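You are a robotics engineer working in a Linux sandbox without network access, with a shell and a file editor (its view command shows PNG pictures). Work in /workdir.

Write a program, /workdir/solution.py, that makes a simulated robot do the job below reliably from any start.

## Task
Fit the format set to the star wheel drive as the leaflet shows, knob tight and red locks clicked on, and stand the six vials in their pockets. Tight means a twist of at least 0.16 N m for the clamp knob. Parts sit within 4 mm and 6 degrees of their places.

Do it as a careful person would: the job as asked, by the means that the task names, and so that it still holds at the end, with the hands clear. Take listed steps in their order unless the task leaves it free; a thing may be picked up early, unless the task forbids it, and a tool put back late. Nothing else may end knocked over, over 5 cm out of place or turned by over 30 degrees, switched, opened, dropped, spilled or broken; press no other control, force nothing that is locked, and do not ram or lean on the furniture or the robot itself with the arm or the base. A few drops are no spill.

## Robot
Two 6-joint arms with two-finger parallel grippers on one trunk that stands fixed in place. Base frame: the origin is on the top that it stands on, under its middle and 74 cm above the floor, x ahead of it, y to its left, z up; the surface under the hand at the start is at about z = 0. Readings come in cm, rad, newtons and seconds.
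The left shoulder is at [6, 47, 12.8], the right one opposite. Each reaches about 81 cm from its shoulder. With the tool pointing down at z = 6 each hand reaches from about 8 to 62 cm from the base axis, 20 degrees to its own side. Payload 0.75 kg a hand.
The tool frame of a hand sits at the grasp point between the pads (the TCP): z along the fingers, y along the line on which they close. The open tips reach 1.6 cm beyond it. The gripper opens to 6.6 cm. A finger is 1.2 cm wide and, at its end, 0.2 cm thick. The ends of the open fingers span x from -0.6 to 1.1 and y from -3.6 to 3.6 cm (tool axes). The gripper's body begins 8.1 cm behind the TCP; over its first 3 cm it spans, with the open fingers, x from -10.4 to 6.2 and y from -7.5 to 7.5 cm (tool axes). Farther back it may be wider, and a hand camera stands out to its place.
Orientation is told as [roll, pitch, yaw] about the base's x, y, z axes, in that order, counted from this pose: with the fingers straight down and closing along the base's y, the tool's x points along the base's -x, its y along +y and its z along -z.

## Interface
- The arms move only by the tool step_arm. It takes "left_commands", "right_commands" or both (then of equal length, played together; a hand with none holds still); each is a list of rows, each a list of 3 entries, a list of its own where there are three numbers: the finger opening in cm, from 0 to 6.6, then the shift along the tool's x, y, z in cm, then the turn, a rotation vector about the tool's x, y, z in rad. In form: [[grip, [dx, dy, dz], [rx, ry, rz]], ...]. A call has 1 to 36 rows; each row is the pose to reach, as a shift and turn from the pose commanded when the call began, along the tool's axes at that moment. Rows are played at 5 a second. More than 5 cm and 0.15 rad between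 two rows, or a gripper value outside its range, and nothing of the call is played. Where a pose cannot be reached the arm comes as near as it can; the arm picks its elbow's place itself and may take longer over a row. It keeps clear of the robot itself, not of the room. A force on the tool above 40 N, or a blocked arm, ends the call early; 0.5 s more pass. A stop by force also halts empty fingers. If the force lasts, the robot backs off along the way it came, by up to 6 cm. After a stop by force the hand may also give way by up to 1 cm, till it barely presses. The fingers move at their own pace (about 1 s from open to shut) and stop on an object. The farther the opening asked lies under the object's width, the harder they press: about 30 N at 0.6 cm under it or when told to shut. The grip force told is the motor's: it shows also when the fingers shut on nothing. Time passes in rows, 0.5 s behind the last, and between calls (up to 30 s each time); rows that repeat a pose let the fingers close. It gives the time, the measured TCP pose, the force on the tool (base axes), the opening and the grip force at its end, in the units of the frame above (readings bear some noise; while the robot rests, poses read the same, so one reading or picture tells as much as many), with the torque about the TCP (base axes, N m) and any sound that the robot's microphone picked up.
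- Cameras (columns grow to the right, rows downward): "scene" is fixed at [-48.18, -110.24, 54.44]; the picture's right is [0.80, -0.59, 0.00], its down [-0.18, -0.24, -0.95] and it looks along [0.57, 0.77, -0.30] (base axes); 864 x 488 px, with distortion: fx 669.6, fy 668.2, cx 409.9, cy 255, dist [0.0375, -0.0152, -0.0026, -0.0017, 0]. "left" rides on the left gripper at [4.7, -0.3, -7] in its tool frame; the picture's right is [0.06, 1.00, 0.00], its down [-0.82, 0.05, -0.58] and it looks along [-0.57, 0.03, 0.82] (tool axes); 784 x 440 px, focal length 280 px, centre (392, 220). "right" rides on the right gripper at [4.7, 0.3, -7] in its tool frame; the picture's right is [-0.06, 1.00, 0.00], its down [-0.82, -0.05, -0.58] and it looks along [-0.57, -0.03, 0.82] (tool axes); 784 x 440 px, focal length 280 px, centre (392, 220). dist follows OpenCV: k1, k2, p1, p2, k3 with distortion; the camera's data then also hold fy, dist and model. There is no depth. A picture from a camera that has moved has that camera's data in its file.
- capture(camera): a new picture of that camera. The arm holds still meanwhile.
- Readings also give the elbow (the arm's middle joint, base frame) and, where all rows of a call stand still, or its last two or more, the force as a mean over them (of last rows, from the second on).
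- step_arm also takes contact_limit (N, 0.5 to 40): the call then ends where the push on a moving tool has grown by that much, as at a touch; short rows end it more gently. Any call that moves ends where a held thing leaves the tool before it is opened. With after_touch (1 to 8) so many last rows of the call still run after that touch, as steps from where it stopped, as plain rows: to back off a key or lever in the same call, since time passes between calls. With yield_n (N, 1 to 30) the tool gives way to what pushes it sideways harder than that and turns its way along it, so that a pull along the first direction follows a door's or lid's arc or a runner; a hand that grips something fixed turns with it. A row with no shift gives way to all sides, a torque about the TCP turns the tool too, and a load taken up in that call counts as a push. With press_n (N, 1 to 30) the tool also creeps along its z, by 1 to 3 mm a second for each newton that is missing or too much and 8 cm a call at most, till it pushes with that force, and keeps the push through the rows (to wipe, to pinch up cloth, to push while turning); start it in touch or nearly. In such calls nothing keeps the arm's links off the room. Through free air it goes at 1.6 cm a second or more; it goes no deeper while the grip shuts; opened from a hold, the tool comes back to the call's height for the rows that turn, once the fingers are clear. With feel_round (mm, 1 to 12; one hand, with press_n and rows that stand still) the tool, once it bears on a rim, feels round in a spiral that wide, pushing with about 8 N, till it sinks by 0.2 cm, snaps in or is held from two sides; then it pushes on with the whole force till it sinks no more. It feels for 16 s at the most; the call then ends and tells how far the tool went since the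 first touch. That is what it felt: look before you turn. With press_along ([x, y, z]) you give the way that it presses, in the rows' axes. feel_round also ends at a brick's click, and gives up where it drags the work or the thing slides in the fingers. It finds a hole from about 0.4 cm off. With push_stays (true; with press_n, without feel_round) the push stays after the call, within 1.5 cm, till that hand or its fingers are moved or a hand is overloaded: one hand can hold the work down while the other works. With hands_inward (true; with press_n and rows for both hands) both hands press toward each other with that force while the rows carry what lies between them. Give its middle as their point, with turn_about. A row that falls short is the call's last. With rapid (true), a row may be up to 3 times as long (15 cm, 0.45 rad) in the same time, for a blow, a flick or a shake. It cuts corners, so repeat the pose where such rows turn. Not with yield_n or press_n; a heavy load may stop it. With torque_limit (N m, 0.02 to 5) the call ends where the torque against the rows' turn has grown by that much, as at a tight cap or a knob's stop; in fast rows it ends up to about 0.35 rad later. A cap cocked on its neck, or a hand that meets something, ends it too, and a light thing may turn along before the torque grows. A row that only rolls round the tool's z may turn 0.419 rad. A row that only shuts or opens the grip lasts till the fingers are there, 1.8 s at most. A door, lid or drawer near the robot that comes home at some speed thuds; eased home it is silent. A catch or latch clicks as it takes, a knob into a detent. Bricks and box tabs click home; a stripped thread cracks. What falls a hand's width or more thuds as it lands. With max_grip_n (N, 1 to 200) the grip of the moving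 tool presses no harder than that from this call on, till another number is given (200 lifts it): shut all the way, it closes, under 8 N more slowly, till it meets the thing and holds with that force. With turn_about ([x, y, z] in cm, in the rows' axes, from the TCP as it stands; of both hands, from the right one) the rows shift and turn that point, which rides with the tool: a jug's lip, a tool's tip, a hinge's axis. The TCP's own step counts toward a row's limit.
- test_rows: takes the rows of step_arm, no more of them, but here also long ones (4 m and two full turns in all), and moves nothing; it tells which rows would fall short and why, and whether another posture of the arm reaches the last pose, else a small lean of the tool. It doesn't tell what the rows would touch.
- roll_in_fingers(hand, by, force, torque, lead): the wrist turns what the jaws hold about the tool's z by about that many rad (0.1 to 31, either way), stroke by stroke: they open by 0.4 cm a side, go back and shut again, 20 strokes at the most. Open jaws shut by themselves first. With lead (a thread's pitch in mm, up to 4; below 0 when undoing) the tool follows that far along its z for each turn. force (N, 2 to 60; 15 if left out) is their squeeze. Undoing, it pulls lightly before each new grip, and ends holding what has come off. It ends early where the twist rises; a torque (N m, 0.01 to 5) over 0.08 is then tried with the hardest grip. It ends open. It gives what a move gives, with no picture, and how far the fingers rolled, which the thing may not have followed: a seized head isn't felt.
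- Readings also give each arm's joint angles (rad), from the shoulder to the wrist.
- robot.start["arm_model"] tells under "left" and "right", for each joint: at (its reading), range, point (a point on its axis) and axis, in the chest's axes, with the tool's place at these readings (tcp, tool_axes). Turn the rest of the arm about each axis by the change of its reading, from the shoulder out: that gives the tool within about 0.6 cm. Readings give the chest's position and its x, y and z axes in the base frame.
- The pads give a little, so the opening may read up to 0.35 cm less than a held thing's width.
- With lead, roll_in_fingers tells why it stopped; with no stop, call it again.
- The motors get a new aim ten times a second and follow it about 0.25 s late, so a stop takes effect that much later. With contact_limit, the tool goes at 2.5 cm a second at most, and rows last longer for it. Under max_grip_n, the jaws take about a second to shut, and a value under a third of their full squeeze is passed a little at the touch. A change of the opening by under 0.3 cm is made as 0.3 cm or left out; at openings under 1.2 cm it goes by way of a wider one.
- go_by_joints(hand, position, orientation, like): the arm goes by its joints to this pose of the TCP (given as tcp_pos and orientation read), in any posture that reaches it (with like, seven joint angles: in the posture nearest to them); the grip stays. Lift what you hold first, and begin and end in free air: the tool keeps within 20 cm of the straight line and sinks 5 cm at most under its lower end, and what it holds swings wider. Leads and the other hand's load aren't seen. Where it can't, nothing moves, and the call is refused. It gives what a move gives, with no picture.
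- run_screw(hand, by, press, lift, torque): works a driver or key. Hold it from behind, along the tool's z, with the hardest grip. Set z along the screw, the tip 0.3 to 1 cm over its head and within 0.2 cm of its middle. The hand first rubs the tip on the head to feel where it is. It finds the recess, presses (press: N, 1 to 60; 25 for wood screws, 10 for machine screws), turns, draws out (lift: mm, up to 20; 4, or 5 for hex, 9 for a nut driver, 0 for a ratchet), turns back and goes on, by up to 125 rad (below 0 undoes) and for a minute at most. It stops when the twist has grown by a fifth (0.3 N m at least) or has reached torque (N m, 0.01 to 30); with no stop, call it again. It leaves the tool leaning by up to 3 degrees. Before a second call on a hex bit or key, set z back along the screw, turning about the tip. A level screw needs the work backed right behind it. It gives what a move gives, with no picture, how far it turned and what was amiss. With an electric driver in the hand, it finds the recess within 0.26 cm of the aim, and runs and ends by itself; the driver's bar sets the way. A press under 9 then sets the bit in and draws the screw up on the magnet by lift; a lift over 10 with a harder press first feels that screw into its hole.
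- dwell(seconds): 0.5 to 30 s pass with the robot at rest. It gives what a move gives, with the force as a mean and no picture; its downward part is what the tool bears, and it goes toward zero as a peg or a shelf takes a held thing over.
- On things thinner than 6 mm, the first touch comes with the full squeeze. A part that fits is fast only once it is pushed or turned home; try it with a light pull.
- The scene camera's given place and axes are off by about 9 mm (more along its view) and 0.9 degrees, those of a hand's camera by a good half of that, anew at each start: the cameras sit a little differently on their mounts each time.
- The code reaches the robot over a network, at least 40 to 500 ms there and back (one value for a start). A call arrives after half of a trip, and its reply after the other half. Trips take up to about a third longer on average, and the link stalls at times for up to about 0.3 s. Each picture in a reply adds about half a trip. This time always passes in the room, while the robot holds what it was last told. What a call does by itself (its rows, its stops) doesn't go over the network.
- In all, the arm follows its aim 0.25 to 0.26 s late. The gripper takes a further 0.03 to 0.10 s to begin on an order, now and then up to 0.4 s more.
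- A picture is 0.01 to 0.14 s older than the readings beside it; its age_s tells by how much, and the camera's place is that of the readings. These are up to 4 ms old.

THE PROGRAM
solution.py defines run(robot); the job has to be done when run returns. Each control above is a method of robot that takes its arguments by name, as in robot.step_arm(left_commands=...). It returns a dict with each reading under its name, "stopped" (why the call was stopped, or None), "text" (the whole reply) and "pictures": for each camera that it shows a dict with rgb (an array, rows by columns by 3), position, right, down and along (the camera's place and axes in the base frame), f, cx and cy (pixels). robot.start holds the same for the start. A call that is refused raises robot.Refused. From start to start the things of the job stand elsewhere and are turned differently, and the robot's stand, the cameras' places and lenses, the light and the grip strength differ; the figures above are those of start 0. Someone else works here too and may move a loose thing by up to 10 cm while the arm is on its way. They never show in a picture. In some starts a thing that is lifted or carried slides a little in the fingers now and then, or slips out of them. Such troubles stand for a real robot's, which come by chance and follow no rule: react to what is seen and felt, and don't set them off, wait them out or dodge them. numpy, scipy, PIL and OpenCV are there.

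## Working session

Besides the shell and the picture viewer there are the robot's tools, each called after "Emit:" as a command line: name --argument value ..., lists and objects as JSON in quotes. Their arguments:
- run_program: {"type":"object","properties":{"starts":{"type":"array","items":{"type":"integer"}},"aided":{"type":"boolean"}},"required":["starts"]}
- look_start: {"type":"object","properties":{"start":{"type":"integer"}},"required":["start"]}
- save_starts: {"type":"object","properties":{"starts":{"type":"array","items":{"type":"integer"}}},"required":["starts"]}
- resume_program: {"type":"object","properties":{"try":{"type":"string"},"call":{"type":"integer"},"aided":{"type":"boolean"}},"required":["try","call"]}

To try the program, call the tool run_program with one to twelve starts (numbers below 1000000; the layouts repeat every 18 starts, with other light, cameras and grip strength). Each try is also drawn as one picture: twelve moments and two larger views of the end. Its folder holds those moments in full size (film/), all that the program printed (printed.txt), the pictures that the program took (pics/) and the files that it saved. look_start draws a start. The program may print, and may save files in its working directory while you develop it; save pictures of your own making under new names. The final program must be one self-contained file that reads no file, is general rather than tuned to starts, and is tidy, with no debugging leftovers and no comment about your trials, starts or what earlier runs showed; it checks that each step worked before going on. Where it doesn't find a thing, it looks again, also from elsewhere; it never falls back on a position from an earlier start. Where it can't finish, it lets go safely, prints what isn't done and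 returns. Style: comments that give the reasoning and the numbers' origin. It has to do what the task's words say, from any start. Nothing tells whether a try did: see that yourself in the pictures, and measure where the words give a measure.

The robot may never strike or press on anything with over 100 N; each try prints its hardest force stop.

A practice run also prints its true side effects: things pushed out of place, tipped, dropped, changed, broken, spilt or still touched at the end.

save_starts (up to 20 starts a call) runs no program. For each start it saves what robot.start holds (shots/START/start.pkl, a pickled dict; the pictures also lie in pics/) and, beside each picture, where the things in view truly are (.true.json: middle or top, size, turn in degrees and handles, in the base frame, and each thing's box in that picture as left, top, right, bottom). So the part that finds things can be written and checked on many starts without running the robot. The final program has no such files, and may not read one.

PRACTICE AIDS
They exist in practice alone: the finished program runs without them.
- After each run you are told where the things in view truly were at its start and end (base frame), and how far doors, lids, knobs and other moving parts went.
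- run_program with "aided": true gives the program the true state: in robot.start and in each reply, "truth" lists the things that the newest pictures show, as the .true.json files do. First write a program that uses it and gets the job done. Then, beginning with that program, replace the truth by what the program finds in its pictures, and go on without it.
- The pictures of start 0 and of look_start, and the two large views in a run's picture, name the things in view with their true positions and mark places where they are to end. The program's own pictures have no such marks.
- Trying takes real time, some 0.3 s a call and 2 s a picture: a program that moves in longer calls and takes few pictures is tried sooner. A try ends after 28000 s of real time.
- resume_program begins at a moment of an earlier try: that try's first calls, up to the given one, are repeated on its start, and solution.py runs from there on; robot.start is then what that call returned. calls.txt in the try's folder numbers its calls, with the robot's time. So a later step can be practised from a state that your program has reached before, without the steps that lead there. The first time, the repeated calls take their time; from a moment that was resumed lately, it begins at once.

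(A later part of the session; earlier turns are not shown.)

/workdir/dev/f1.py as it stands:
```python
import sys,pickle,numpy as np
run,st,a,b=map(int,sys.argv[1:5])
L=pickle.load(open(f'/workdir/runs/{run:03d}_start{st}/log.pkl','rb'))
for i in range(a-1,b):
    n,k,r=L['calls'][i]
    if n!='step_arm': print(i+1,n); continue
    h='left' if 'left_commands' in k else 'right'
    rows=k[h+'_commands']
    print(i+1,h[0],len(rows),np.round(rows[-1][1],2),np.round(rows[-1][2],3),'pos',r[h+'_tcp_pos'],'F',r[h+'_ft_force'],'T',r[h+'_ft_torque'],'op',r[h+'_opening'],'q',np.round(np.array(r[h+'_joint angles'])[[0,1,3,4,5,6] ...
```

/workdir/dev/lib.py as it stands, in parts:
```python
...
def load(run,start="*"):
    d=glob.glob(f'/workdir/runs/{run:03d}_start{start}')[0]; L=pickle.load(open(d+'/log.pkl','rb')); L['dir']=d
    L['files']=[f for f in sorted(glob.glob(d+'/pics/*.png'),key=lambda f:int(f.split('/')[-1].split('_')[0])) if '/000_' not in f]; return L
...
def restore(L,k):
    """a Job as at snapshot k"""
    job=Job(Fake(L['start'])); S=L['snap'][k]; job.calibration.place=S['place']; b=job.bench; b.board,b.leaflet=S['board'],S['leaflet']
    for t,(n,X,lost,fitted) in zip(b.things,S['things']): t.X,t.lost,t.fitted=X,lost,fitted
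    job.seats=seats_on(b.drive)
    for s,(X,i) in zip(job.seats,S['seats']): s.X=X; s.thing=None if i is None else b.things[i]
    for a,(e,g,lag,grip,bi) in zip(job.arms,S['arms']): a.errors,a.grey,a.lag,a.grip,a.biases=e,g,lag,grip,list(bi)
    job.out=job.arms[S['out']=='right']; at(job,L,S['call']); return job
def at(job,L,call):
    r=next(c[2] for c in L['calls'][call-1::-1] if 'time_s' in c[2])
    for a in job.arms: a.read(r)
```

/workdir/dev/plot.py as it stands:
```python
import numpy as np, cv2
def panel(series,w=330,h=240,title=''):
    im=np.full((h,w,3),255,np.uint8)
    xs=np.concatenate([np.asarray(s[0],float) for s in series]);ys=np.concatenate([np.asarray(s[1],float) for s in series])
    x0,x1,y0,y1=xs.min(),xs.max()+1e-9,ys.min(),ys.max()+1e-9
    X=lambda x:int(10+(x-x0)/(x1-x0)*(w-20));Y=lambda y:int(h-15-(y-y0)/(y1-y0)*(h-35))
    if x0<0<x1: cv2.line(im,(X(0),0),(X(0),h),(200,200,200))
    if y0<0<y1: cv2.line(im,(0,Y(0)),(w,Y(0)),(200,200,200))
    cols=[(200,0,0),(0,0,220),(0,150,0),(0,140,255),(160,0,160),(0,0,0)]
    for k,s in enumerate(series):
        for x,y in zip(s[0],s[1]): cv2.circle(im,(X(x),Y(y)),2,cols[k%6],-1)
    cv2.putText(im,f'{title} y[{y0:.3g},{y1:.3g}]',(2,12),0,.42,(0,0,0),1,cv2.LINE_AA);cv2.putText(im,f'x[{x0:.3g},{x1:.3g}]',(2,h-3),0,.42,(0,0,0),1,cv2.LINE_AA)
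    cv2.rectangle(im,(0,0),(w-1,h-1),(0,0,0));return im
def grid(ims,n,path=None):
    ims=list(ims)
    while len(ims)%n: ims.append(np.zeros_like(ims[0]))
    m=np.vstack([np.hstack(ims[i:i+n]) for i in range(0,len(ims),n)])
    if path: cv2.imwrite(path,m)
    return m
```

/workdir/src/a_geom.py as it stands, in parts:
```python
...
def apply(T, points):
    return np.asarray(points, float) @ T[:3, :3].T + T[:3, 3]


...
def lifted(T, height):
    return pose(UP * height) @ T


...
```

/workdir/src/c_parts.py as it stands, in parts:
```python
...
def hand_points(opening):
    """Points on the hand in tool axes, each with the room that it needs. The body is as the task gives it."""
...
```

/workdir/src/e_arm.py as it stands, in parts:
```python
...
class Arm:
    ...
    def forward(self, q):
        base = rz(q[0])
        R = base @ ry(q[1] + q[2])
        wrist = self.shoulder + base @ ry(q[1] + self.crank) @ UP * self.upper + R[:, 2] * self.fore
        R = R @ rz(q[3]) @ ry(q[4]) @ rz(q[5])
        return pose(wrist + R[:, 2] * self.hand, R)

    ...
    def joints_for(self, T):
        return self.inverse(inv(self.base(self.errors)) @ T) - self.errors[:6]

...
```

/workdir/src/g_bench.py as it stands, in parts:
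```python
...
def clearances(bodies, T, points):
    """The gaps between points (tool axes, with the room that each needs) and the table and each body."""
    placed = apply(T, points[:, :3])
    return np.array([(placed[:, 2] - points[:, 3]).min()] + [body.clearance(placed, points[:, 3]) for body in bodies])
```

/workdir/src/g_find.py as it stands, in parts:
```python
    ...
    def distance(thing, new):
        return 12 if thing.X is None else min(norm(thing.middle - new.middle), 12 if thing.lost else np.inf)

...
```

```bash
cd /workdir/dev; cat > g2.py <<'E'
from lib import *
L=load(19,'14'); job=restore(L,-1); at(job,L,327); arm=job.arms[1]; b=job.bench
class Far(Body):
    def clearance(s,p,n): return min((pr.distance(apply(s.back,p))-n).min() for pr in s.prisms)-s.room
B=[Far(x.prisms,x.X,x.room) for x in b.robot]
print(arm.errors, arm.q)
for h in (0,1,2,3,4,6,8,12):
    T=lifted(arm.tool,h); q=arm.joints_for(T); R=arm.forward(q)
    print(h,clearances(B,T,hand_points(2.0))[1:],clearances(B,R,hand_points(2.0))[1:],q)
print(arm.tool,arm.reading)
D=pickle.load(open('guardD.pkl','rb'))
for n,T,op in D:
    c=clearances(B[:2],T,hand_points(op))[1:]
    if c.min()>-1.2: print(n,c,T[:3,3],'x',T[:3,0],'z',T[:3,2],op)
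E
python3 g2.py
```

```text
[-0.017 -0.002 -0.006  0.035  0.06  -0.04  -0.388  0.228  0.954  0.003  0.001 -0.001  0.053 -0.051  0.061  0.005  0.005] [1.537 0.186 2.241 0.782 0.365 1.816]
0 [ 0.833  0.975 40.368 14.567] [ 0.644  0.718 40.261 14.45 ] [1.537 0.186 2.241 0.782 0.365 1.816]
1 [ 0.833  1.231 40.604 14.958] [ 0.582  0.921 40.47  14.93 ] [1.538 0.159 2.233 0.729 0.389 1.875]
2 [ 0.833  1.467 40.862 15.343] [ 0.526  1.131 40.705 15.368] [1.538 0.133 2.224 0.681 0.415 1.928]
3 [ 0.833  1.719 41.142 15.777] [ 0.476  1.359 40.965 15.795] [1.538 0.108 2.213 0.639 0.442 1.977]
4 [ 0.833  1.971 41.443 16.132] [ 0.431  1.564 41.248 16.228] [1.538 0.084 2.202 0.601 0.47  2.02 ]
6 [ 1.565  2.164 42.109 16.645] [ 1.014  1.912 41.5   16.715] [1.538 0.04  2.176 0.536 0.528 2.096]
8 [ 2.033  1.7   42.468 16.77 ] [ 1.486  1.31  41.738 17.041] [1.539 0.    2.145 0.485 0.588 2.16 ]
12 [ 2.106  1.789 43.31  16.77 ] [ 1.407  1.131 42.505 17.104] [ 1.539 -0.065  2.071  0.409  0.712  2.26 ]
[[-0.497  0.82  -0.284  1.982]
 [ 0.71   0.573  0.41  -7.724]
 [ 0.499  0.002 -0.867  1.6  ]
 [ 0.     0.     0.     1.   ]] [[-0.505  0.83  -0.238  2.23 ]
 [ 0.712  0.556  0.429 -7.43 ]
 [ 0.488  0.047 -0.871  1.15 ]
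 [ 0.     0.     0.     1.   ]]
right [0.076 1.209] [ 5.991 -2.251  4.   ] x [-0.746  0.394  0.536] z [-0.474  0.25  -0.844] 6.6
right [-0.881 -0.975] [ 6.861 -1.389  7.   ] x [-0.628 -0.614  0.479] z [-0.342 -0.335 -0.878] 6.6
right [0.054 0.03 ] [ 6.762 -5.151  4.   ] x [-0.931 -0.071  0.358] z [-0.357 -0.027 -0.934] 6.6
right [0.046 0.38 ] [ 3.307 -7.83   4.   ] x [-0.819  0.389  0.422] z [-0.381  0.181 -0.906] 6.6
left [-0.628 -0.838] [6.253 4.494 7.   ] x [-0.8    0.47   0.372] z [-0.32   0.188 -0.928] 3.3
right [-0.61  -0.812] [ 3.738 -6.846  7.   ] x [-0.843 -0.217  0.492] z [-0.476 -0.122 -0.871] 3.3
right [ 1.018 -0.62 ] [-2.286 -9.632  1.5  ] x [ 0.661 -0.549 -0.511] z [-0.393  0.327 -0.859] 3.3
left [-0.468 -0.798] [5.699 2.441 1.5  ] x [-0.721 -0.515  0.464] z [-0.377 -0.269 -0.886] 6.6
right [ 0.859 -1.115] [ 2.227 -7.892  4.   ] x [-0.333 -0.808 -0.486] z [ 0.185  0.45  -0.874] 3.3
left [-0.749 -0.333] [5.538 1.347 7.   ] x [-0.624 -0.645  0.441] z [-0.307 -0.317 -0.898] 6.6
right [ 6.137 -0.836] [-0.776 -6.05  20.   ] x [-0.756 -0.397  0.52 ] z [-0.461 -0.242 -0.854] 3.3
left [0.076 1.873] [6.116 5.462 4.   ] x [-0.835 -0.128  0.535] z [-0.529 -0.081 -0.845] 6.6
```

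```bash
cd /workdir/dev; cat > w1.py <<'E'
import pickle,sys,glob,numpy as np
for d in sorted(glob.glob(f'/workdir/runs/{int(sys.argv[1]):03d}_start{sys.argv[2] if len(sys.argv)>2 else "*"}')):
    L=pickle.load(open(d+'/log.pkl','rb')); marks={s['call']:k for k,s in enumerate(L['snap'])}
    T=[(i+1,c[2]['truth']) for i,c in enumerate(L['calls']) if c[0]=='capture' and c[2].get('truth')]
    ring=[t['centre'] for i,tr in T for t in tr if 'knob' in t['name'] and t['centre'][2]>8.5 and t['centre'][2]<9]
    c=np.array(ring[-1][:2]); c=np.round(c*2)/2 if 0 else c
    line=[];last=None
    for i,tr in T:
        w=sorted([(t['centre'][2],(t['yaw']+22.5)%45-22.5) for t in tr if 'wheel' in t['name'] and np.hypot(*(np.array(t['centre'][:2])-c))<0.3 and t['centre'][2]<5.5 and t['centre'][2]>2.9])
        k=max([k for call,k in marks.items() if call<i],default=-1)
        if len(w)==2 and [x[1] for x in w]!=last: last=[x[1] for x in w]; line.append('s%d c%d %s'%(k,i,'/'.join('%.0f'%x for x in last)))
    vs={}
    for i,tr in T[-3:]:
        for t in tr:
            if 'vial' in t['name']:
                p=np.array(t['centre'][:2])-c
                if np.hypot(*p)<8 and t['centre'][2]<5.3: a=np.degrees(np.arctan2(p[1],p[0])); n=round(a/45)*45; vs[n]='%d:r%+.0f,t%+.0f,%d°'%(n,10*(np.hypot(*p)-6.41),10*np.radians(a-n)*6.41,t['tilt'])
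    print(d[-12:],c,' | '.join(line),'\n    ',' '.join(vs.values()))
E
python3 w1.py 19; python3 w1.py 18; grep -n "POCKET\|^VIAL\|^WHEEL\|^GUIDE" ../src/c_parts.py | cut -c1-260
```

```text
s/019_start1 [38. -4.] s2 c139 0/0 | s13 c394 -1/-1 | s14 c411 0/0 | s14 c416 0/-2 | s15 c429 -1/-2 | s16 c451 -1/-1 
     -45:r+0,t-1,0° 135:r+1,t-1,0° 90:r-0,t-1,0° 45:r+0,t-1,0° -90:r-1,t-1,0° -135:r-2,t-1,0°
/019_start10 [38.  6.] s2 c164 0/0 | s12 c384 -1/0 | s12 c389 -1/1 | s13 c418 2/2 | s14 c436 1/0 | s15 c454 0/0 
     135:r-0,t+0,0° 45:r-0,t+1,0° 90:r-0,t+1,0° -45:r+1,t+1,0° -90:r-1,t+0,0° -135:r-1,t-1,0°
/019_start12 [38. -4.] s2 c134 0/0 | s11 c383 0/-1 | s12 c401 -1/-1 | s13 c420 1/1 | s15 c456 2/1 | s15 c461 2/2 
     -45:r+0,t+2,0° -90:r-2,t+3,0° 90:r-0,t+2,0° 135:r+0,t+1,0° 45:r+2,t+2,0° -135:r-1,t+1,0°
/019_start14 [33.  1.] s2 c125 0/0 
     
/019_start15 [33.  1.] s2 c139 0/0 | s11 c349 0/1 | s12 c380 0/0 | s13 c399 -1/-1 | s13 c404 -1/-2 | s14 c417 -1/-1 | s14 c422 0/0 
     45:r+2,t-1,0° 135:r+0,t-1,0° -90:r-1,t+1,0° 90:r-0,t-1,0° -45:r+0,t+1,0° -135:r-2,t+0,0°
s/019_start3 [33.  1.] s2 c145 0/0 | s12 c409 0/-1 | s12 c414 -1/-1 | s13 c427 0/0 | s14 c446 1/1 | s16 c482 1/0 | s16 c487 0/0 
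     -45:r+1,t+1,0° 45:r+2,t+1,0° 135:r+1,t+0,0° 90:r-0,t+0,0° -90:r-1,t+1,0° -135:r-2,t+0,0°
s/019_start5 [28. -4.] s2 c124 0/0 | s13 c389 -1/-1 | s14 c408 -1/-2 | s15 c426 0/0 | s16 c445 -3/-3 | s16 c450 -3/-2 
     -90:r-0,t-2,0° 135:r+1,t-1,0° 45:r+2,t-1,0° 90:r+1,t-2,0° -45:r-0,t-1,0° -135:r+1,t-4,0°
s/019_start6 [38. -4.] s2 c135 0/0 
     
s/019_start7 [38. -4.] s2 c143 0/0 
     
s/019_start9 [38. -4.] s2 c130 -1/0 | s12 c381 0/0 | s13 c399 1/1 | s13 c404 0/0 | s14 c417 -1/-2 
     135:r-0,t-1,0° 90:r-0,t-1,0° 45:r+2,t-1,0° -90:r-1,t-2,0° -45:r+0,t-1,0° -135:r-1,t-2,0°
s/018_start0 [28. -4.] s2 c118 0/0 | s12 c367 2/1 | s13 c385 1/1 | s13 c390 1/0 | s15 c420 1/1 
     45:r+1,t+1,0° -90:r-1,t+2,0° -45:r+0,t+1,0° 90:r-0,t+1,0° 135:r+2,t-1,0° -135:r-2,t+0,0°
16:POCKET_CIRCLE, GUIDE_CIRCLE = 6.41, 9.39
21:    mouth = np.arccos((outer ** 2 + POCKET_CIRCLE ** 2 - pocket ** 2) / (2 * outer * POCKET_CIRCLE))
22:    lip = np.arccos((outer ** 2 - POCKET_CIRCLE ** 2 - pocket ** 2) / (2 * POCKET_CIRCLE * pocket))
23:    one = np.vstack([polar(pocket, np.linspace(-lip, lip - 2 * pi, 13)) + [POCKET_CIRCLE, 0],
75:WHEEL = Kind('star wheel', 2,
79:GUIDE = Kind('guide', 2,
93:VIAL = Kind('vial', 6, [Cylinder(1.09, 7.5, 7.8, pitch=0.2), Cylinder(1.52, 2.0, 4.66)],Traceback (most recent call last):
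  File "/workdir/dev/w1.py", line 6, in <module>
    c=np.array(ring[-1][:2]); c=np.round(c*2)/2 if 0 else c
               ~~~~^^^^
IndexError: list index out of range
```

```bash
cd /workdir/dev; sed -n 1,120p ../src/c_parts.py; grep -A8 "== vial" ../runs/019_start5/out.txt | cut -c1-200 | grep -v "^--"
```

```text
# ---------------------------------------------------------------- the parts
# Sizes were measured from close pictures, to about 0.1 mm. The drive's frame has its origin on the
# table under the shaft, and its y toward a guide.

PLATE_TOP = 1.2
SHAFT_TOP, STUD_TOP = 6.3, 8.5         # the shaft's last 0.4 cm are a chamfer
KNOB_START, KNOB_HOME = 8.0, 7.25      # where the knob's thread takes, and where it meets the washer
POST_SHOULDER, POST_TOP = 2.78, 5.38
POSTS = rectangle(5.78, 7.4)
PLATE = ([Prism(rectangle(9.09, 12.36), 0, PLATE_TOP, pitch=1.2, edges='top'),
          Prism(rectangle(0.697, 0.697), PLATE_TOP, SHAFT_TOP - 0.4, pitch=0.45),
          Cylinder(0.386, SHAFT_TOP, STUD_TOP, edges='top sides')]
         + [Cylinder(0.797, PLATE_TOP, POST_SHOULDER, c, pitch=0.45) for c in POSTS]
         + [Cylinder(0.392, POST_SHOULDER, POST_TOP, c, edges='top sides') for c in POSTS]
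         + [Cylinder(0.2, PLATE_TOP, PLATE_TOP + 0.04, c, edges='top') for c in rectangle(8.03, 11.34)])
POCKET_CIRCLE, GUIDE_CIRCLE = 6.41, 9.39


def star(outer=6.81, pocket=1.65):
    """A wheel's outline: eight round pockets in a disc, the first one on the x axis."""
    mouth = np.arccos((outer ** 2 + POCKET_CIRCLE ** 2 - pocket ** 2) / (2 * outer * POCKET_CIRCLE))
    lip = np.arccos((outer ** 2 - POCKET_CIRCLE ** 2 - pocket ** 2) / (2 * POCKET_CIRCLE * pocket))
    one = np.vstack([polar(pocket, np.linspace(-lip, lip - 2 * pi, 13)) + [POCKET_CIRCLE, 0],
                     polar(outer, np.linspace(mouth, pi / 4 - mouth, 4)[1:-1])])
    return np.vstack([one @ rz(k * pi / 4)[:2, :2].T for k in range(8)])


def band(n):
    """A guide's outline, with the origin in the middle of the band and x away from the wheel."""
    angles = np.linspace(-0.978, 0.978, n)
    return np.vstack([polar(10.71, angles), polar(8.07, angles[::-1])]) - [GUIDE_CIRCLE, 0]


def lobes():
    angles = np.arange(72) * 2 * pi / 72
    return polar((1.98 + 0.17 * cos(6 * angles))[:, None], angles)


def dots(radius, z, n, first=0.0):
    return np.c_[polar(radius, first + np.arange(n) * 2 * pi / n), np.full(n, z)]


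class Kind:
    """A kind of part. Its frame has the origin under its middle, and z up as it is fitted.

    model gives its edges and solid its bulk; it looks the same after a turn by period (0: after any turn).
    The points in marks show its colour: ranges of brightness, red to green and blue to green, each against
    the table's grey, and for white parts of brightness against the surroundings. leans are the angles of its axis at which it may lie besides upright.
    The fingers take it where it is width wide, at the height hold, which lies depth behind their tips;
    they come from one of the directions in grips.
    """

    def __init__(self, name, count, model, marks, colour, leans=(), period=0.0, solid=None,
                 width=0, hold=0, depth=0, grips=range(0, 360, 15)):
        self.name, self.count, self.model, self.solid = name, count, model, solid or model
        self.marks, self.colour, self.leans, self.period = marks, np.array(colour), leans, period
        self.width, self.hold, self.depth, self.grips = width, hold, depth, np.radians(grips)
        self.skin = np.vstack([prism.skin() for prism in self.solid])
        self.height, self.radius = self.skin[:, 2].max(), norm(self.skin[:, :2], axis=1).max()

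    def lowest(self, X):
        points = apply(X, self.skin)
        return points[points[:, 2].argmin()]


GREY = [(0.85, 1.25), (0.72, 1.2)]
PROPPED = (0.3, 0.5)     # a flat part with one edge on the plate or the board

RING = Kind('bronze ring', 1, [Cylinder(2.2, 0, 0.8, holes=[circle(1.03)], pitch=0.25)],
            dots(1.6, 0.7, 8), [(0.2, 2), (1.2, 1.9), (0, 0.72)], leans=PROPPED,
            width=4.4, hold=0.47, depth=0.35)
WASHER = Kind('washer', 1, [Cylinder(1.89, 0, 0.8, holes=[circle(0.43)], pitch=0.2)],
              dots(1.15, 0.7, 6), [(0.3, 3), *GREY], leans=PROPPED,
              width=3.8, hold=0.47, depth=0.35)
WHEEL = Kind('star wheel', 2,
             [Prism(star(), 0, 0.79, pitch=0.5), Cylinder(2.05, 0.79, 2.2, holes=[rectangle(0.72, 0.72)])],
             np.vstack([dots(1.5, 2.1, 4), dots(5.8, 0.7, 8, pi / 8)]), [(0.2, 2), (0, 0.85), (1.3, 9)], period=pi / 2,
             width=4.1, hold=1.55, depth=0.55)
GUIDE = Kind('guide', 2,
             [Prism(band(33), 0, 1.4, [circle(0.41, (7.4 - GUIDE_CIRCLE, y), 16) for y in (-5.78, 5.78)])],
             np.c_[polar(GUIDE_CIRCLE, np.array([0, -0.85, 0.85, -0.5, 0.5, -0.25, 0.25])) - [GUIDE_CIRCLE, 0], [1.4] * 7],
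             [(0.7, 3), *GREY, (1.1, 99)], period=2 * pi,
             width=2.64, hold=0.8, depth=0.55, grips=(45, 65, 90, 115, 135, 225, 245, 270, 295, 315))
# On its side the knob rests on two lobes, alone or with the edge of its boss, which gives 68 degrees.
KNOB = Kind('knob', 1, [Prism(lobes(), 1.95, 3.15, pitch=0.25), Cylinder(1.11, 0, 1.95, holes=[circle(0.39)], pitch=0.25)],
            np.vstack([[0, 0, 2.5], [0, 0, 0.6], dots(1.5, 2.5, 6)]), [(0, 0.8), *GREY], leans=(1.19, pi / 2, pi), period=pi / 3,
            width=4.0, hold=2.5, depth=0.55, grips=range(0, 360, 30))
LOCK = Kind('lock', 4,
            [Cylinder(1.095, 0, 1.85, holes=[circle(0.41)], pitch=0.2), Cylinder(0.81, 1.85, 2.2, pitch=0.2, edges='top')],
            np.vstack([[0, 0, 1.2], dots(0.6, 1.2, 4)]), [(0.15, 2), (1.7, 99), (0.65, 1.5)], leans=(pi / 2, pi),
            width=2.2, hold=1.1, depth=0.7)
# Of a vial only the cap and the label have clear edges; the rest is glass.
VIAL = Kind('vial', 6, [Cylinder(1.09, 7.5, 7.8, pitch=0.2), Cylinder(1.52, 2.0, 4.66)],
            np.vstack([[0, 0, 7.7], dots(0.7, 7.7, 4)]), [(0.25, 2), (0, 0.78), (0, 0.82)], leans=(pi / 2,),
            solid=[Cylinder(1.5, 0, 6.5), Cylinder(1.1, 6.5, 7.8)], width=3.0, hold=5.1, depth=0.7)
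KINDS = [WHEEL, GUIDE, RING, LOCK, VIAL, KNOB, WASHER]     # those that are hardest to mistake come first

# What else stands on the table: the leaflet, an A3 card that leans back 25 degrees on a stand (its
# frame lies at the middle of its foot), and a black board.
LEAFLET_TOP = 29.7 * np.array([sin(0.44), 0, cos(0.44)])
LEAFLET = [Wires([([0, -21, 0.2], [0, 21, 0.2], 40)] + [([0, y, 0.2], LEAFLET_TOP + [0, y, 0], 25) for y in (-21, 21)])]
LEAFLET_BULK = [Prism([[0, 0], [20, 0], [14, 27.5], [12.6, 27.5]], -21, 21)]   # drawn from the side
BOARD = Kind('board', 1, [Prism(rectangle(11, 4), 0, 1.2, pitch=0.8), Cylinder(0.95, 1.2, 1.75, (7.5, 0)), Cylinder(0.38, 1.2, 1.75)],
             np.c_[np.vstack([[[-3, 0], [3, 0]], rectangle(10, 3), rectangle(5, 3)]), [1.2] * 10], [(0, 0.7), *GREY], period=2 * pi)

# The corners of a finger's outline as its own camera sees it, in tool axes, with y counted from the pad.
FINGER_OUTLINE = np.array([[1.58, 1.81, -2.2], [0.83, 0.17, 1.6], [0.83, -0.03, 1.63], [-0.18, 0.0, 1.62],
                           [-1.86, 0.46, -3.0]])
FINGER_TIP = 1.62


def finger_model(opening):
    lines = []
    for side in (-1, 1):
        knuckle, tip_outer, tip_near, tip_far, root = (FINGER_OUTLINE + [0, opening / 2, 0]) * [1, side, 1]
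        lines += [(tip_outer, knuckle, 20), (tip_near, tip_far, 8), (tip_far, root, 20)]
    return [Wires(lines)]


@functools.cache
== vial call 338 t785
 take c338 p79 vial r tilt 10 cost 5 at [17.8 -24.7 0.0] to [32.7 0.5 1.2] seen [-1.2 1.0 -0.1 0.1 0.3 0.0] down [-0.5 0.9 -0.6] open 2.83
  hold p80 q0.76 0.76 [-0.2 0.9 0.1 0.1 -0.1 -0.0] open 2.83 z 6.52
  aim q0.65 n52 [-0.7 0.1 -0.0]
  descend from [-1.9 -0.6 38.2 -0.5 0.0 0.2] 4.14[1.7 -0.1] 3.10 2.17 1.29 1.29 end [1.1 2.2 0.9 0.5 -0.2 0.1]
  hold p81 q0.68 0.45 [0.2 0.1 -0.1 -0.1 0.2 0.1] open 2.83 z 1.29
  seen p82  q0.76 n87 [-0.6 1.7 0.1 -0.5 0.4 -0.5]
== vial call 356 t817
 take c356 p83 vial r tilt 0 cost 6 at [20.9 -34.4 0.0] to [28.2 2.4 1.2] seen [-0.1 0.6 0.0 0.1 -0.1 -0.0] down [-0.5 -0.6 1.3] open 2.83
  hold p84 q0.72 0.72 [0.1 -0.1 0.4 0.0 0.3 0.1] open 2.83 z 6.49
  aim q0.67 n81 [-0.8 0.1 0.3]
  descend from [1.6 -1.5 37.9 -0.3 0.0 -0.4] 4.59[1.2 0.6] 3.74 3.04 2.04 1.38 1.27 end [-0.1 0.5 0.7 0.1 -0.0 0.1]
  hold p85 q0.64 0.63 [0.3 0.0 -0.1 -0.0 0.2 0.1] open 2.83 z 1.28
  seen p86  q0.77 n93 [-0.6 0.5 0.5 -0.1 -0.3 0.2]
== vial call 375 t851
 take c375 p87 vial r tilt -10 cost 7 at [33.3 -35.5 0.0] to [23.7 0.5 1.2] seen [0.4 1.9 0.2 0.6 -0.5 -0.0] down [2.3 1.7 0.8] open 2.83
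  hold p88 q0.76 0.76 [0.8 -0.5 0.2 0.0 0.9 0.1] open 2.83 z 6.14
  aim q0.67 n87 [-0.1 -0.4 -0.2]
  descend from [-0.0 -2.1 39.2 -0.2 0.1 -0.2] 4.34[-1.1 0.4] 3.60 2.79 2.15 1.29 1.25 end [0.3 1.5 0.5 0.3 -0.2 -0.1]
  hold p89 q0.72 0.73 [-0.5 0.2 -0.7 -0.2 -0.9 0.1] open 2.83 z 1.32
  seen p90  q0.57 n88 [0.1 -0.9 0.8 -1.7 0.3 -0.8]
== vial call 394 t886
 take c394 p91 vial r tilt 0 cost 4 at [43.5 -52.7 0.0] to [32.6 -8.7 1.2] seen [0.7 -0.2 0.0 -0.0 -0.1 0.0] down [-0.8 -0.1 0.8] open 2.83
  hold p92 q0.70 0.70 [-0.1 0.3 0.3 -0.3 0.3 0.0] open 2.83 z 5.91
  aim q0.70 n46 [-0.3 0.4 -0.1]
  descend from [1.5 -1.3 38.6 -0.5 -0.3 0.1] 4.37[0.0 -0.3] 3.64 2.93 2.24 1.46 1.28 end [-0.1 0.3 0.8 0.4 -0.2 0.1]
  hold p93 q0.65 0.65 [0.0 0.2 -0.3 -0.1 -0.1 -0.1] open 2.83 z 1.31
  seen p94  q0.70 n100 [-0.3 0.5 0.6 -0.1 -0.1 0.5]
== vial call 413 t923
 take c413 p95 vial r tilt 10 cost 5 at [49.2 -38.0 0.0] to [28.0 -10.4 1.2] seen [0.6 2.0 -0.0 -0.0 0.0 0.0] down [-0.7 1.0 -1.3] open 2.83
  hold p96 q0.75 0.75 [-0.1 1.0 -0.4 0.3 0.0 0.1] open 2.83 z 6.13
  aim q0.75 n67 [-0.1 -0.2 -0.1]
  descend from [1.0 -3.3 37.7 -0.5 0.1 -0.2] 4.14[-0.3 0.5] 3.28 2.29 1.39 1.27 end [1.1 1.9 0.7 0.3 -0.3 -0.0]
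  hold p97 q0.66 0.66 [0.6 0.0 0.0 -0.0 0.8 0.1] open 2.83 z 1.26
  seen p98  q0.78 n103 [0.6 0.9 0.1 -0.1 0.0 0.2]
== vial call 431 t956
 take c431 p99 vial r tilt -20 cost 9 at [49.6 -30.8 0.0] to [23.6 -8.6 1.2] seen [-0.5 0.1 0.4 0.1 0.1 -0.0] down [-1.6 1.5 -2.6] open 2.83
  hold p100 q0.79 0.83 [1.2 0.0 0.4 -1.0 1.3 -0.9] open 2.83 z 6.49
  aim q0.62 n105 [-0.6 0.4 -0.3]
  descend from [2.1 -0.9 42.8 0.0 -0.2 -0.7] 4.36[-0.8 -0.3] 3.38 2.69 1.80 1.31 end [1.2 2.4 1.1 0.5 -0.2 0.5]
  hold p101 q0.71 0.76 [-0.9 -0.0 -0.6 0.3 -2.2 0.1] open 2.83 z 1.34
  seen p102  q0.55 n58 [-0.5 1.3 1.0 -0.7 -1.2 -0.0]
the format set is fitted
end t1009 cpu247 heard [(271, 'snap'), (286, 'snap'), (301, 'snap'), (331, 'snap')]
```

```bash
cd /workdir/dev; grep -A22 "== knob" ../runs/019_start6/out.txt | cut -c1-330; python3 f1.py 19 6 186 204 | cut -c1-200; grep -A22 "== knob" ../runs/019_start7/out.txt | cut -c1-230
```

```text
== knob call 156 t410
 take c156 p47 knob l tilt 0 cost 5 at [29.2 38.0 0.1] to [17.0 -1.5 0.0] seen [-0.9 -0.3 0.7 0.1 -0.2 -0.3] down [-0.7 0.7 -1.7] open 4.06
  hold p48 q0.86 0.86 [-1.2 0.6 0.5 0.1 -1.6 0.2] open 4.06 z 2.75
 take c169 p49 knob r tilt 0 cost 3 at [17.0 -1.5 0.0] to [38.5 -4.9 8.0] seen [-0.2 -1.9 0.0 0.2 -0.1 0.1] down [1.6 -5.7 -4.8] open 3.94
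  hold p50 q0.74 0.41 [-1.8 -3.8 0.6 -0.7 -1.8 -1.1] open 3.94 z 10.27
  aim q0.65 n151 [0.0 -0.1 0.1]
  descend from [-0.7 -0.5 6.0 -0.4 0.3 0.0] 7.99[-0.1 0.0] 7.98 end [-0.1 -0.1 -0.2 0.5 -0.3 0.2]
  hold p51 q0.73 0.73 [-0.6 -0.1 -0.1 0.2 -1.3 -0.1] open 3.94 z 7.99
  screw False 0.08@2.3 | 0.06@2.3 | 0.10@2.3 | ''
  seen p52  q0.80 n85 [-0.2 -0.1 3.7 -0.5 0.4 -1.0]
knob: it isn't fast
 take c205 p53 knob r tilt 0 cost 5 at [38.4 -4.9 7.6] to [38.5 -4.9 8.0] seen [-0.5 -0.7 1.0 0.1 -0.1 0.5] down [0.4 0.3 -1.5] open 4.06
  descend from [-0.7 -0.8 -2.8 -0.4 0.3 -0.5] 7.74[-0.7 -0.8] end [-0.7 -0.8 -2.6 -0.3 0.1 -0.5]
  hold p54 q0.76 0.77 [-1.6 -0.1 -0.4 -0.1 -2.1 0.1] open 4.06 z 7.78
   [call 238 step_arm stopped: stopped in row 15 (right hand): the torque grew by the amount asked; the commanded pose is now the measured one ]
  screw True 0.02@2.3 | 0.02@2.3 | 0.05@2.3 | 0.03@2.3 | 0.06@2.3 | -0.34S@0.3 0.30@0.3 ''
  seen p55  q0.82 n82 [-0.2 -0.1 -0.2 0.3 -0.8 43.1]
== guide call 244 t632
 take c244 p56 guide r tilt 0 cost 9 at [38.0 -26.4 0.0] to [20.0 3.0 0.0] seen [0.3 -0.1 -0.0 -0.0 0.0 0.1] down [-1.0 -0.6 0.4] open 2.58
  hold p57 q0.89 0.89 [-0.2 -0.9 0.0 -0.3 -0.1 -0.1] open 2.58 z 2.69
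 take c256 p58 guide l tilt 0 cost 6 at [20.0 3.0 0.0] to [38.6 4.5 2.8] seen [-0.1 -0.1 0.6 0.0 -0.1 0.3] down [0.5 -1.3 -1.5] open 2.58
  hold p59 q0.83 0.83 [-0.5 0.7 0.5 0.6 0.1 -0.3] open 2.58 z 6.46
  aim q0.58 n13 [-0.1 -0.7 0.1]
186 r 10 [0 0 0] [0.    0.    2.374] pos [37.74, -3.83, 11.53] F [4.1, 7.7, -6.8] T [-0.1, 0.15, 0.09] op 4.06 q [0.91 0.66 0.96 0.07 1.5  2.28]  
187 r 2 [ 0.23 -0.    0.02] [-0.003  0.003 -0.012] pos [37.74, -3.83, 11.53] F [2.1, 3.6, -4.0] T [0.06, 0.1, 0.01] op 4.06 q [0.91 0.66 0.96 0.07 1.5  2.29]  
188 r 1 [ 0. -0.  0.] [ 0. -0. -0.] pos [37.7, -3.91, 11.56] F [-0.1, 0.2, -6.2] T [0.36, -0.12, -0.03] op 5.54 q [0.91 0.66 0.96 0.07 1.51 2.29]  
189 r 14 [0 0 0] [ 0.     0.    -5.236] pos [37.82, -3.84, 12.14] F [11.1, 15.3, 3.1] T [-0.3, 0.23, 0.0] op 5.54 q [ 0.91  0.66  0.94  0.07  1.52 -2.93]  
190 r 1 [ 0. -0.  0.] [ 0. -0. -0.] pos [37.83, -3.94, 12.19] F [10.0, 12.7, 3.4] T [-0.44, 0.23, 0.03] op 4.06 q [ 0.91  0.66  0.94  0.07  1.52 -2.94]  
191 r 21 [0 0 0] [0.   0.   5.24] pos [37.73, -3.89, 12.08] F [1.0, 1.9, 0.1] T [-0.08, -0.05, 0.06] op 4.06 q [0.91 0.66 0.95 0.07 1.52 2.29]  
192 r 2 [ 0.15  0.01 -0.29] [-0.005  0.001 -0.003] pos [37.74, -3.89, 12.09] F [-15.6, -20.2, -13.3] T [0.58, -0.51, 0.05] op 4.06 q [0.91 0.66 0.94 0.07 1.52 2.29]  
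193 r 1 [0. 0. 0.] [ 0. -0. -0.] pos [37.76, -3.81, 12.28] F [-4.0, -4.0, -6.3] T [0.2, -0.28, -0.04] op 5.54 q [0.91 0.66 0.93 0.07 1.52 2.29]  
194 r 14 [0 0 0] [ 0.     0.    -5.236] pos [37.84, -3.85, 12.35] F [1.3, 2.9, -4.5] T [0.25, -0.24, 0.01] op 5.54 q [ 0.91  0.66  0.93  0.06  1.52 -2.93]  
195 r 1 [0. 0. 0.] [-0.  0.  0.] pos [37.89, -3.89, 12.37] F [15.1, 18.0, 4.8] T [-0.4, 0.19, 0.04] op 4.06 q [ 0.91  0.66  0.93  0.06  1.52 -2.94]  
196 r 21 [0 0 0] [0.    0.    5.239] pos [37.71, -3.83, 12.31] F [-0.4, -0.2, -1.0] T [-0.31, 0.18, 0.12] op 4.06 q [0.91 0.66 0.94 0.07 1.52 2.28]  
197 r 2 [ 0.06 -0.   -0.21] [-0.001  0.001 -0.008] pos [37.71, -3.83, 12.32] F [-15.0, -18.5, -12.4] T [0.4, -0.36, -0.05] op 4.06 q [0.91 0.66 0.94 0.07 1.52 2.29]  
198 r 1 [ 0. -0.  0.] [-0. -0.  0.] pos [37.74, -3.77, 12.61] F [0.6, 1.4, -3.1] T [0.01, -0.18, -0.03] op 5.54 q [0.91 0.66 0.93 0.07 1.53 2.29]  
199 r 14 [0 0 0] [ 0.     0.    -5.236] pos [37.81, -3.82, 12.71] F [4.3, 5.7, -0.6] T [-0.14, 0.1, -0.01] op 5.54 q [ 0.91  0.66  0.92  0.06  1.53 -2.93]  
200 r 1 [-0. -0.  0.] [-0. -0.  0.] pos [37.91, -3.82, 12.86] F [4.5, 4.8, -1.1] T [0.0, -0.1, 0.0] op 0.0 q [ 0.91  0.65  0.92  0.07  1.53 -2.95]  
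201 r 2 [ 0.13 -0.06 -0.41] [ 0.001  0.006 -0.001] pos [37.88, -3.81, 12.99] F [1.8, 1.9, -1.9] T [0.03, 0.1, 0.05] op 0.0 q [ 0.91  0.65  0.92  0.06  1.53 -2.94]  
202 r 1 [ 0. -0.  0.] [-0.  0.  0.] pos [37.85, -3.77, 13.03] F [3.3, 4.5, -1.2] T [-0.24, 0.01, 0.02] op 5.54 q [ 0.91  0.65  0.92  0.07  1.53 -2.94]  
203 r 8 [ 0.15 -0.61 -9.  ] [ 0.024  0.121 -0.015] pos [37.91, -3.79, 21.41] F [9.4, 10.5, 1.6] T [-0.12, 0.18, 0.0] op 5.54 q [ 0.91  0.59  0.76  0.06  1.65 -2.94]  
204 r 1 [0. 0. 0.] [-0. -0. -0.] pos [37.93, -3.73, 21.58] F [14.3, 18.2, 6.4] T [-0.33, 0.17, 0.03] op 6.55 q [ 0.91  0.58  0.76  0.06  1.64 -2.94]  
== knob call 167 t390
 take c167 p49 knob l tilt -10 cost 7 at [56.1 41.4 0.0] to [14.0 1.5 0.0] seen [-0.2 0.1 0.4 -0.1 -0.1 -0.0] down [0.1 -0.5 1.1] open 4.05
  hold p50 q0.90 0.90 [0.1 0.1 0.1 -0.3 -0.5 -0.2] open 4.05 z 2.30
 take c179 p51 knob r tilt 0 cost 4 at [14.0 1.5 0.0] to [38.1 -4.0 8.0] seen [-0.4 -1.9 0.0 -0.0 -0.2 -0.1] down [-1.7 -5.5 -6.7] open 4.05
  hold p52 q0.20 0.33 [0.0 0.0 0.0 0.0 0.0 0.0] open 4.05 z 10.16
knob: it is not to be seen in the fingers
  hold p53 q0.23 0.39 [-16.2 0.3 8.2 -4.4 -17.6 26.9] open 4.05 z 1.91
 take c194 p54 knob r tilt 0 cost 4 at [14.0 1.3 0.0] to [38.1 -4.0 8.0] seen [-11.5 -10.4 0.0 -0.2 0.1 27.0] down [11.0 10.4 77.4] open 6.6
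knob: it is not where it was
 take c196 p55 knob r tilt 0 cost 7 at [12.8 0.3 0.0] to [38.1 -4.0 8.0] seen [0.2 0.2 0.4 0.2 0.0 -0.2] down [-1.7 -0.5 -0.2] open 4.05
  hold p56 q0.89 0.88 [-0.6 0.1 0.8 0.1 -1.4 0.1] open 4.05 z 10.08
  aim q0.77 n45 [0.0 0.6 0.0]
  descend from [-0.4 -1.1 4.0 -0.5 -0.1 -0.0] 8.03[-0.5 -0.7] end [-0.5 -0.7 0.3 -0.3 0.3 -0.0]
  hold p57 q0.90 0.89 [-0.5 0.0 0.0 -0.0 -1.5 -0.2] open 4.05 z 8.02
   [call 245 step_arm stopped: stopped in row 21 (right hand): the torque grew by the amount asked; the commanded pose is now the measured one ]
  screw True 0.06@2.3 | 0.08@2.3 | 0.05@2.3 | 0.08@2.3 | 0.09@2.3 | 0.10@2.3 | 0.05@2.3 | -0.10S@2.3 0.33@2.3 0.38@2.4 ''
  seen p58  q0.83 n77 [-0.5 0.1 0.6 -0.4 -0.5 -12.4]
== guide call 252 t591
 take c252 p59 guide r tilt 20 cost 14 at [38.2 -32.1 0.0] to [29.0 16.5 0.0] seen [0.3 0.2 -0.1 0.1 -0.0 0.2] down [-0.2 -0.9 1.8] open 2.58
  hold p60 q0.78 0.79 [-0.1 -1.5 0.3 -0.3 0.1 0.5] open 2.58 z 2.75
 take c264 p61 guide l tilt 0 cost 6 at [29.0 16.5 0.0] to [38.0 5.4 2.8] seen [0.5 0.9 0.1 -0.0 -0.1 0.0] down [0.1 -0.1 -0.4] open 2.58
  hold p62 q0.66 0.66 [0.3 0.3 -0.1 0.2 -0.1 -0.5] open 2.58 z 6.96
  aim q0.00 n0 [0.0 0.0 0.0]
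```

```bash
cd /workdir/dev; for s in 1 3 5 9 10 12 15; do python3 sm.py 19 $s | cut -c1-420 | grep -v "torque grew"; done
```

```text
#### 019_start1
survey t159 cpu182 [37.9 -3.9 -0.1] missing []
 |bron65 Tlol Tbrl Hp32[-2.0 -4.1 0.7 0.0 0.9 0.0] dR |star101 Tstl d |star121 Tstl dR |wash139 Twal dR Hp45[-5.2 0.1 3.3 -0.3 -2.4 0.2] |knob156 Tknl
 knob: it is not where it was
 Tknl Tknr d
 screw True 7 strokes 0.28@1.7 0.28@1.8 0.35@1.9 '' |guid229 Tgur Tgul Hp57[-2.5 1.3 -7.0 2.6 3.4 5.6] dRRR Hp58[-4.4 1.2 5.6 0.9 -1.1 1.8] |guid261 Tgur d |lock279 Tlol dR cT0 |lock296 Tlol d cT0 |lock311 Tlor d cT0 |lock327 Tlor d cT0 |vial342 Tvir d |vial362 Tvir d |vial380 Tvir d |vial399 Tvir d |vial416 Tvir d |vial434 Tvir dR
 the format set is fitted
 end t993 cpu263 heard [....]
#### 019_start3
survey t152 cpu175 [33.0 0.8 -0.6] missing []
 |bron64 Tlol Tbrl
 [call 81 step_arm stopped: stopped in row 16 (left hand): the held thing left the tool; the commanded pose is now the measured one ]
 bronze ring: the left arm was held up (stopped in row 16 (left hand): the held thing left the tool; the commanded pose is now the measured one)
 search bronze ring 3 pics [('[44.9 35.7 1.3]', 'lean 7', 'was', '[44.0 29.6 0.0]')]
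 Tbrl Hp36[-0.1 -1.7 -2.0 -0.9 4.8 0.4] d |star111 Tstl
 star wheel: it is not where it was
 Tstl d |star133 Tstl d |wash150 Twal d |knob167 Tknl d
 screw True 7 strokes -0.26S@1.0 0.30@1.0 0.35@1.1 '' |guid219 Tgur
 [call 225 step_arm stopped: stopped in row 9 (right hand): the held thing left the tool; the commanded pose is now the measured one ]
 guide: the right arm was held up (stopped in row 9 (right hand): the held thing left the tool; the commanded pose is now the measured one)
 search guide 1 pics [('[31.5 -27.7 0.7]', 'lean 0', 'was', '[32.4 -23.4 0.0]')]
 Tgur
 [call 234 step_arm stopped: stopped in row 5 (right hand): the held thing left the tool; the commanded pose is now the measured one ]
 guide: the right arm was held up (stopped in row 5 (right hand): the held thing left the tool; the commanded pose is now the measured one)
 search guide 1 pics [('[31.1 -27.7 0.7]', 'lean 0', 'was', '[31.6 -27.8 0.0]')]
 Tgur
 [call 258 step_arm stopped: stopped in row 1 (left hand): the force on the tool passed its limit at 40 N (the readings are from after the stop); the commanded pose is now the measured one ]
 Tgul
 guide: the fingers missed it
 Tgul
 guide: it is not where it was
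 search guide 1 pics [('[11.4 17.8 0.7]', 'lean 0', 'was', '[15.6 10.7 0.1]')]
 Tgul d |guid282 Tgur d |lock302 Tlol d cT0 |lock318 Tlol d cT0 |lock333 Tlor d cT0 |lock349 Tlor dR cT0 |vial365 Tvir d |vial383 Tvir Tvil d |vial414 Tvir d |vial432 Tvir d |vial451 Tvir d |vial469 Tvir d
 the format set is fitted
 end t1080 cpu315 heard [(80, 'thud'), (224, 'thud'), ....]
#### 019_start5
survey t174 cpu169 [28.2 -4.0 -0.2] missing []
 |bron67 Tbrr d |star89 Tstl dR |star112 Tstl d |wash129 Twal d |knob146 Tknl Tknr d
 screw True 7 strokes 0.27@1.0 0.30@1.0 0.39@1.1 '' |guid213 Tgur d |guid232 Tgur Hp56[-11.3 1.0 21.1 0.4 -19.4 0.4] Tgur d |lock263 Tlor d cT0 |lock278 Tlor d cT0 |lock293 Tlor d cT0 |lock308 Tlol Tlor dR cT0 |vial338 Tvir d |vial356 Tvir d |vial375 Tvir d |vial394 Tvir d |vial413 Tvir d |vial431 Tvir d
 the format set is fitted
 end t1009 cpu247 heard [....]
#### 019_start9
survey t159 cpu170 [37.7 -4.1 0.2] missing []
 |bron65 Tbrl dRRR Hp31[-2.8 -0.0 0.7 -0.3 -8.2 -0.1] |star91 Tstl dR |star112 Tstl dR Hp39[-6.7 -0.0 1.0 0.1 -5.3 -0.1] |wash130 Twal d |knob146 Tknl Tknr d
 screw True 8 strokes 0.26@-1.5 0.26@-1.5 0.33@-1.4 '' |guid221 Tgur Hp52[-2.9 -0.2 -1.1 -0.8 -19.3 2.3] Tgul dR |guid251 Tgur d |lock269 Tlol d cT0 |lock286
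 search lock 5 pics [('[22.6 -15.3 1.1]', 'lean 0', 'was', '[22.5 -15.5 0.0]'), ('[49.4 -3.0 1.1]', 'lean 0', 'was', '[22.7 -14.7 0.0]')]
 Tlor d cT1 |lock317 Tlor d cT0 |lock332 Tlor d cT1 |vial348 Tvir d |vial367 Tvil d |vial386 Tvir d |vial404 Tvir d |vial422 Tvir d |vial441 Tvir d
 the format set is fitted
 end t957 cpu241 heard [....]
#### 019_start10
survey t146 cpu184 [37.8 5.6 -0.4] missing []
 |bron64 Tknl Tlol Tlor
 [call 107 step_arm stopped: stopped in row 1 (left hand): the force on the tool passed its limit at 40 N (the readings are from after the stop); the commanded pose is now the measured one ]
 Tbrl
 bronze ring: the fingers missed it
 Tbrl d |star129 Tstl
 star wheel: it is not where it was
 Tstl d |star151 Tstl d |wash169 Twal d |knob185 Tknl d
 screw True 7 strokes -0.33S@1.1 0.31@1.1 0.36@1.2 '' |guid238 Tgur Tgul d |guid268 Tgur d |lock286 Tlol d cT0 |lock302 Tlol d cT0 |lock317 Tlor d cT0 |lock333 Tlor
 lock: it is not where it was
 Tlor d cT1 |vial351 Tvil d |vial371 Tvil d |vial389 Tvir Tvil dR |vial423 Tvir d |vial441 Tvir d |vial459 Tvir
 vial: it is not to be seen in the fingers
 Tvir d
 the format set is fitted
 end t1031 cpu308 heard [....]
#### 019_start12
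survey t148 cpu166 [38.0 -3.9 -0.0] missing []
 |bron64 Tvir Tbrl dR Hp33[-1.2 -0.3 0.4 0.5 -5.3 -0.3] |star100 Tstl dR |star121 Tstl d |wash139 Twar Hp44[-1.2 -4.0 0.7 -0.0 -1.0 0.0] d |knob156 Tknl Tknr Hp50[-9.5 -0.6 -1.5 -0.7 -20.5 -0.7]
 knob: it has turned too far in the fingers
 Tknr d
 screw True 7 strokes -0.24S@1.8 0.32@1.8 0.34@1.8 '' |guid238 Tgur Tgul
 guide: the fingers missed it
 Tgul
 guide: it is not where it was
 search guide 3 pics [('[16.2 2.3 0.7]', 'lean 0', 'was', '[21.7 -2.8 0.0]')]
 Tgul d |guid284 Tgur d |lock301 Tlol d cT3 |lock322 Tlor dR cT0 |lock339 Tlor d cT0 |lock354 Tlor dR cT0 |vial370 Tvir d |vial388 Tvil d |vial406 Tvir d |vial425 Tvir d |vial443 Tvir d |vial461 Tvir
 vial: it is not to be seen in the fingers
 Tvir d
 the format set is fitted
 end t1046 cpu246 heard [....]
#### 019_start15
survey t167 cpu161 [33.3 0.8 -0.4] missing []
 |bron64 Twar Tbrl d |star99 Tstl
 star wheel: the fingers missed it
 Tstl
 star wheel: it is not where it was
 Tstl d |star127 Tstl d |wash144 Twal d |knob160 Tknl Tknl d
 screw True 7 strokes 0.17@1.1 0.27@1.1 0.34@1.2 '' |guid226 Tgur Tgul d |guid257 Tgur d |lock275 Tlol d cT0 |lock291 Tlol d cT0 |lock306 Tlor d cT0 |lock322 Tlor d cT0 |vial337 Tvir d |vial354 Tvir Tvil d |vial385 Tvir d |vial404 Tvir d |vial422 Tvir d |vial440 Tvir d
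 the format set is fitted
 end t1079 cpu278 heard [....]
```

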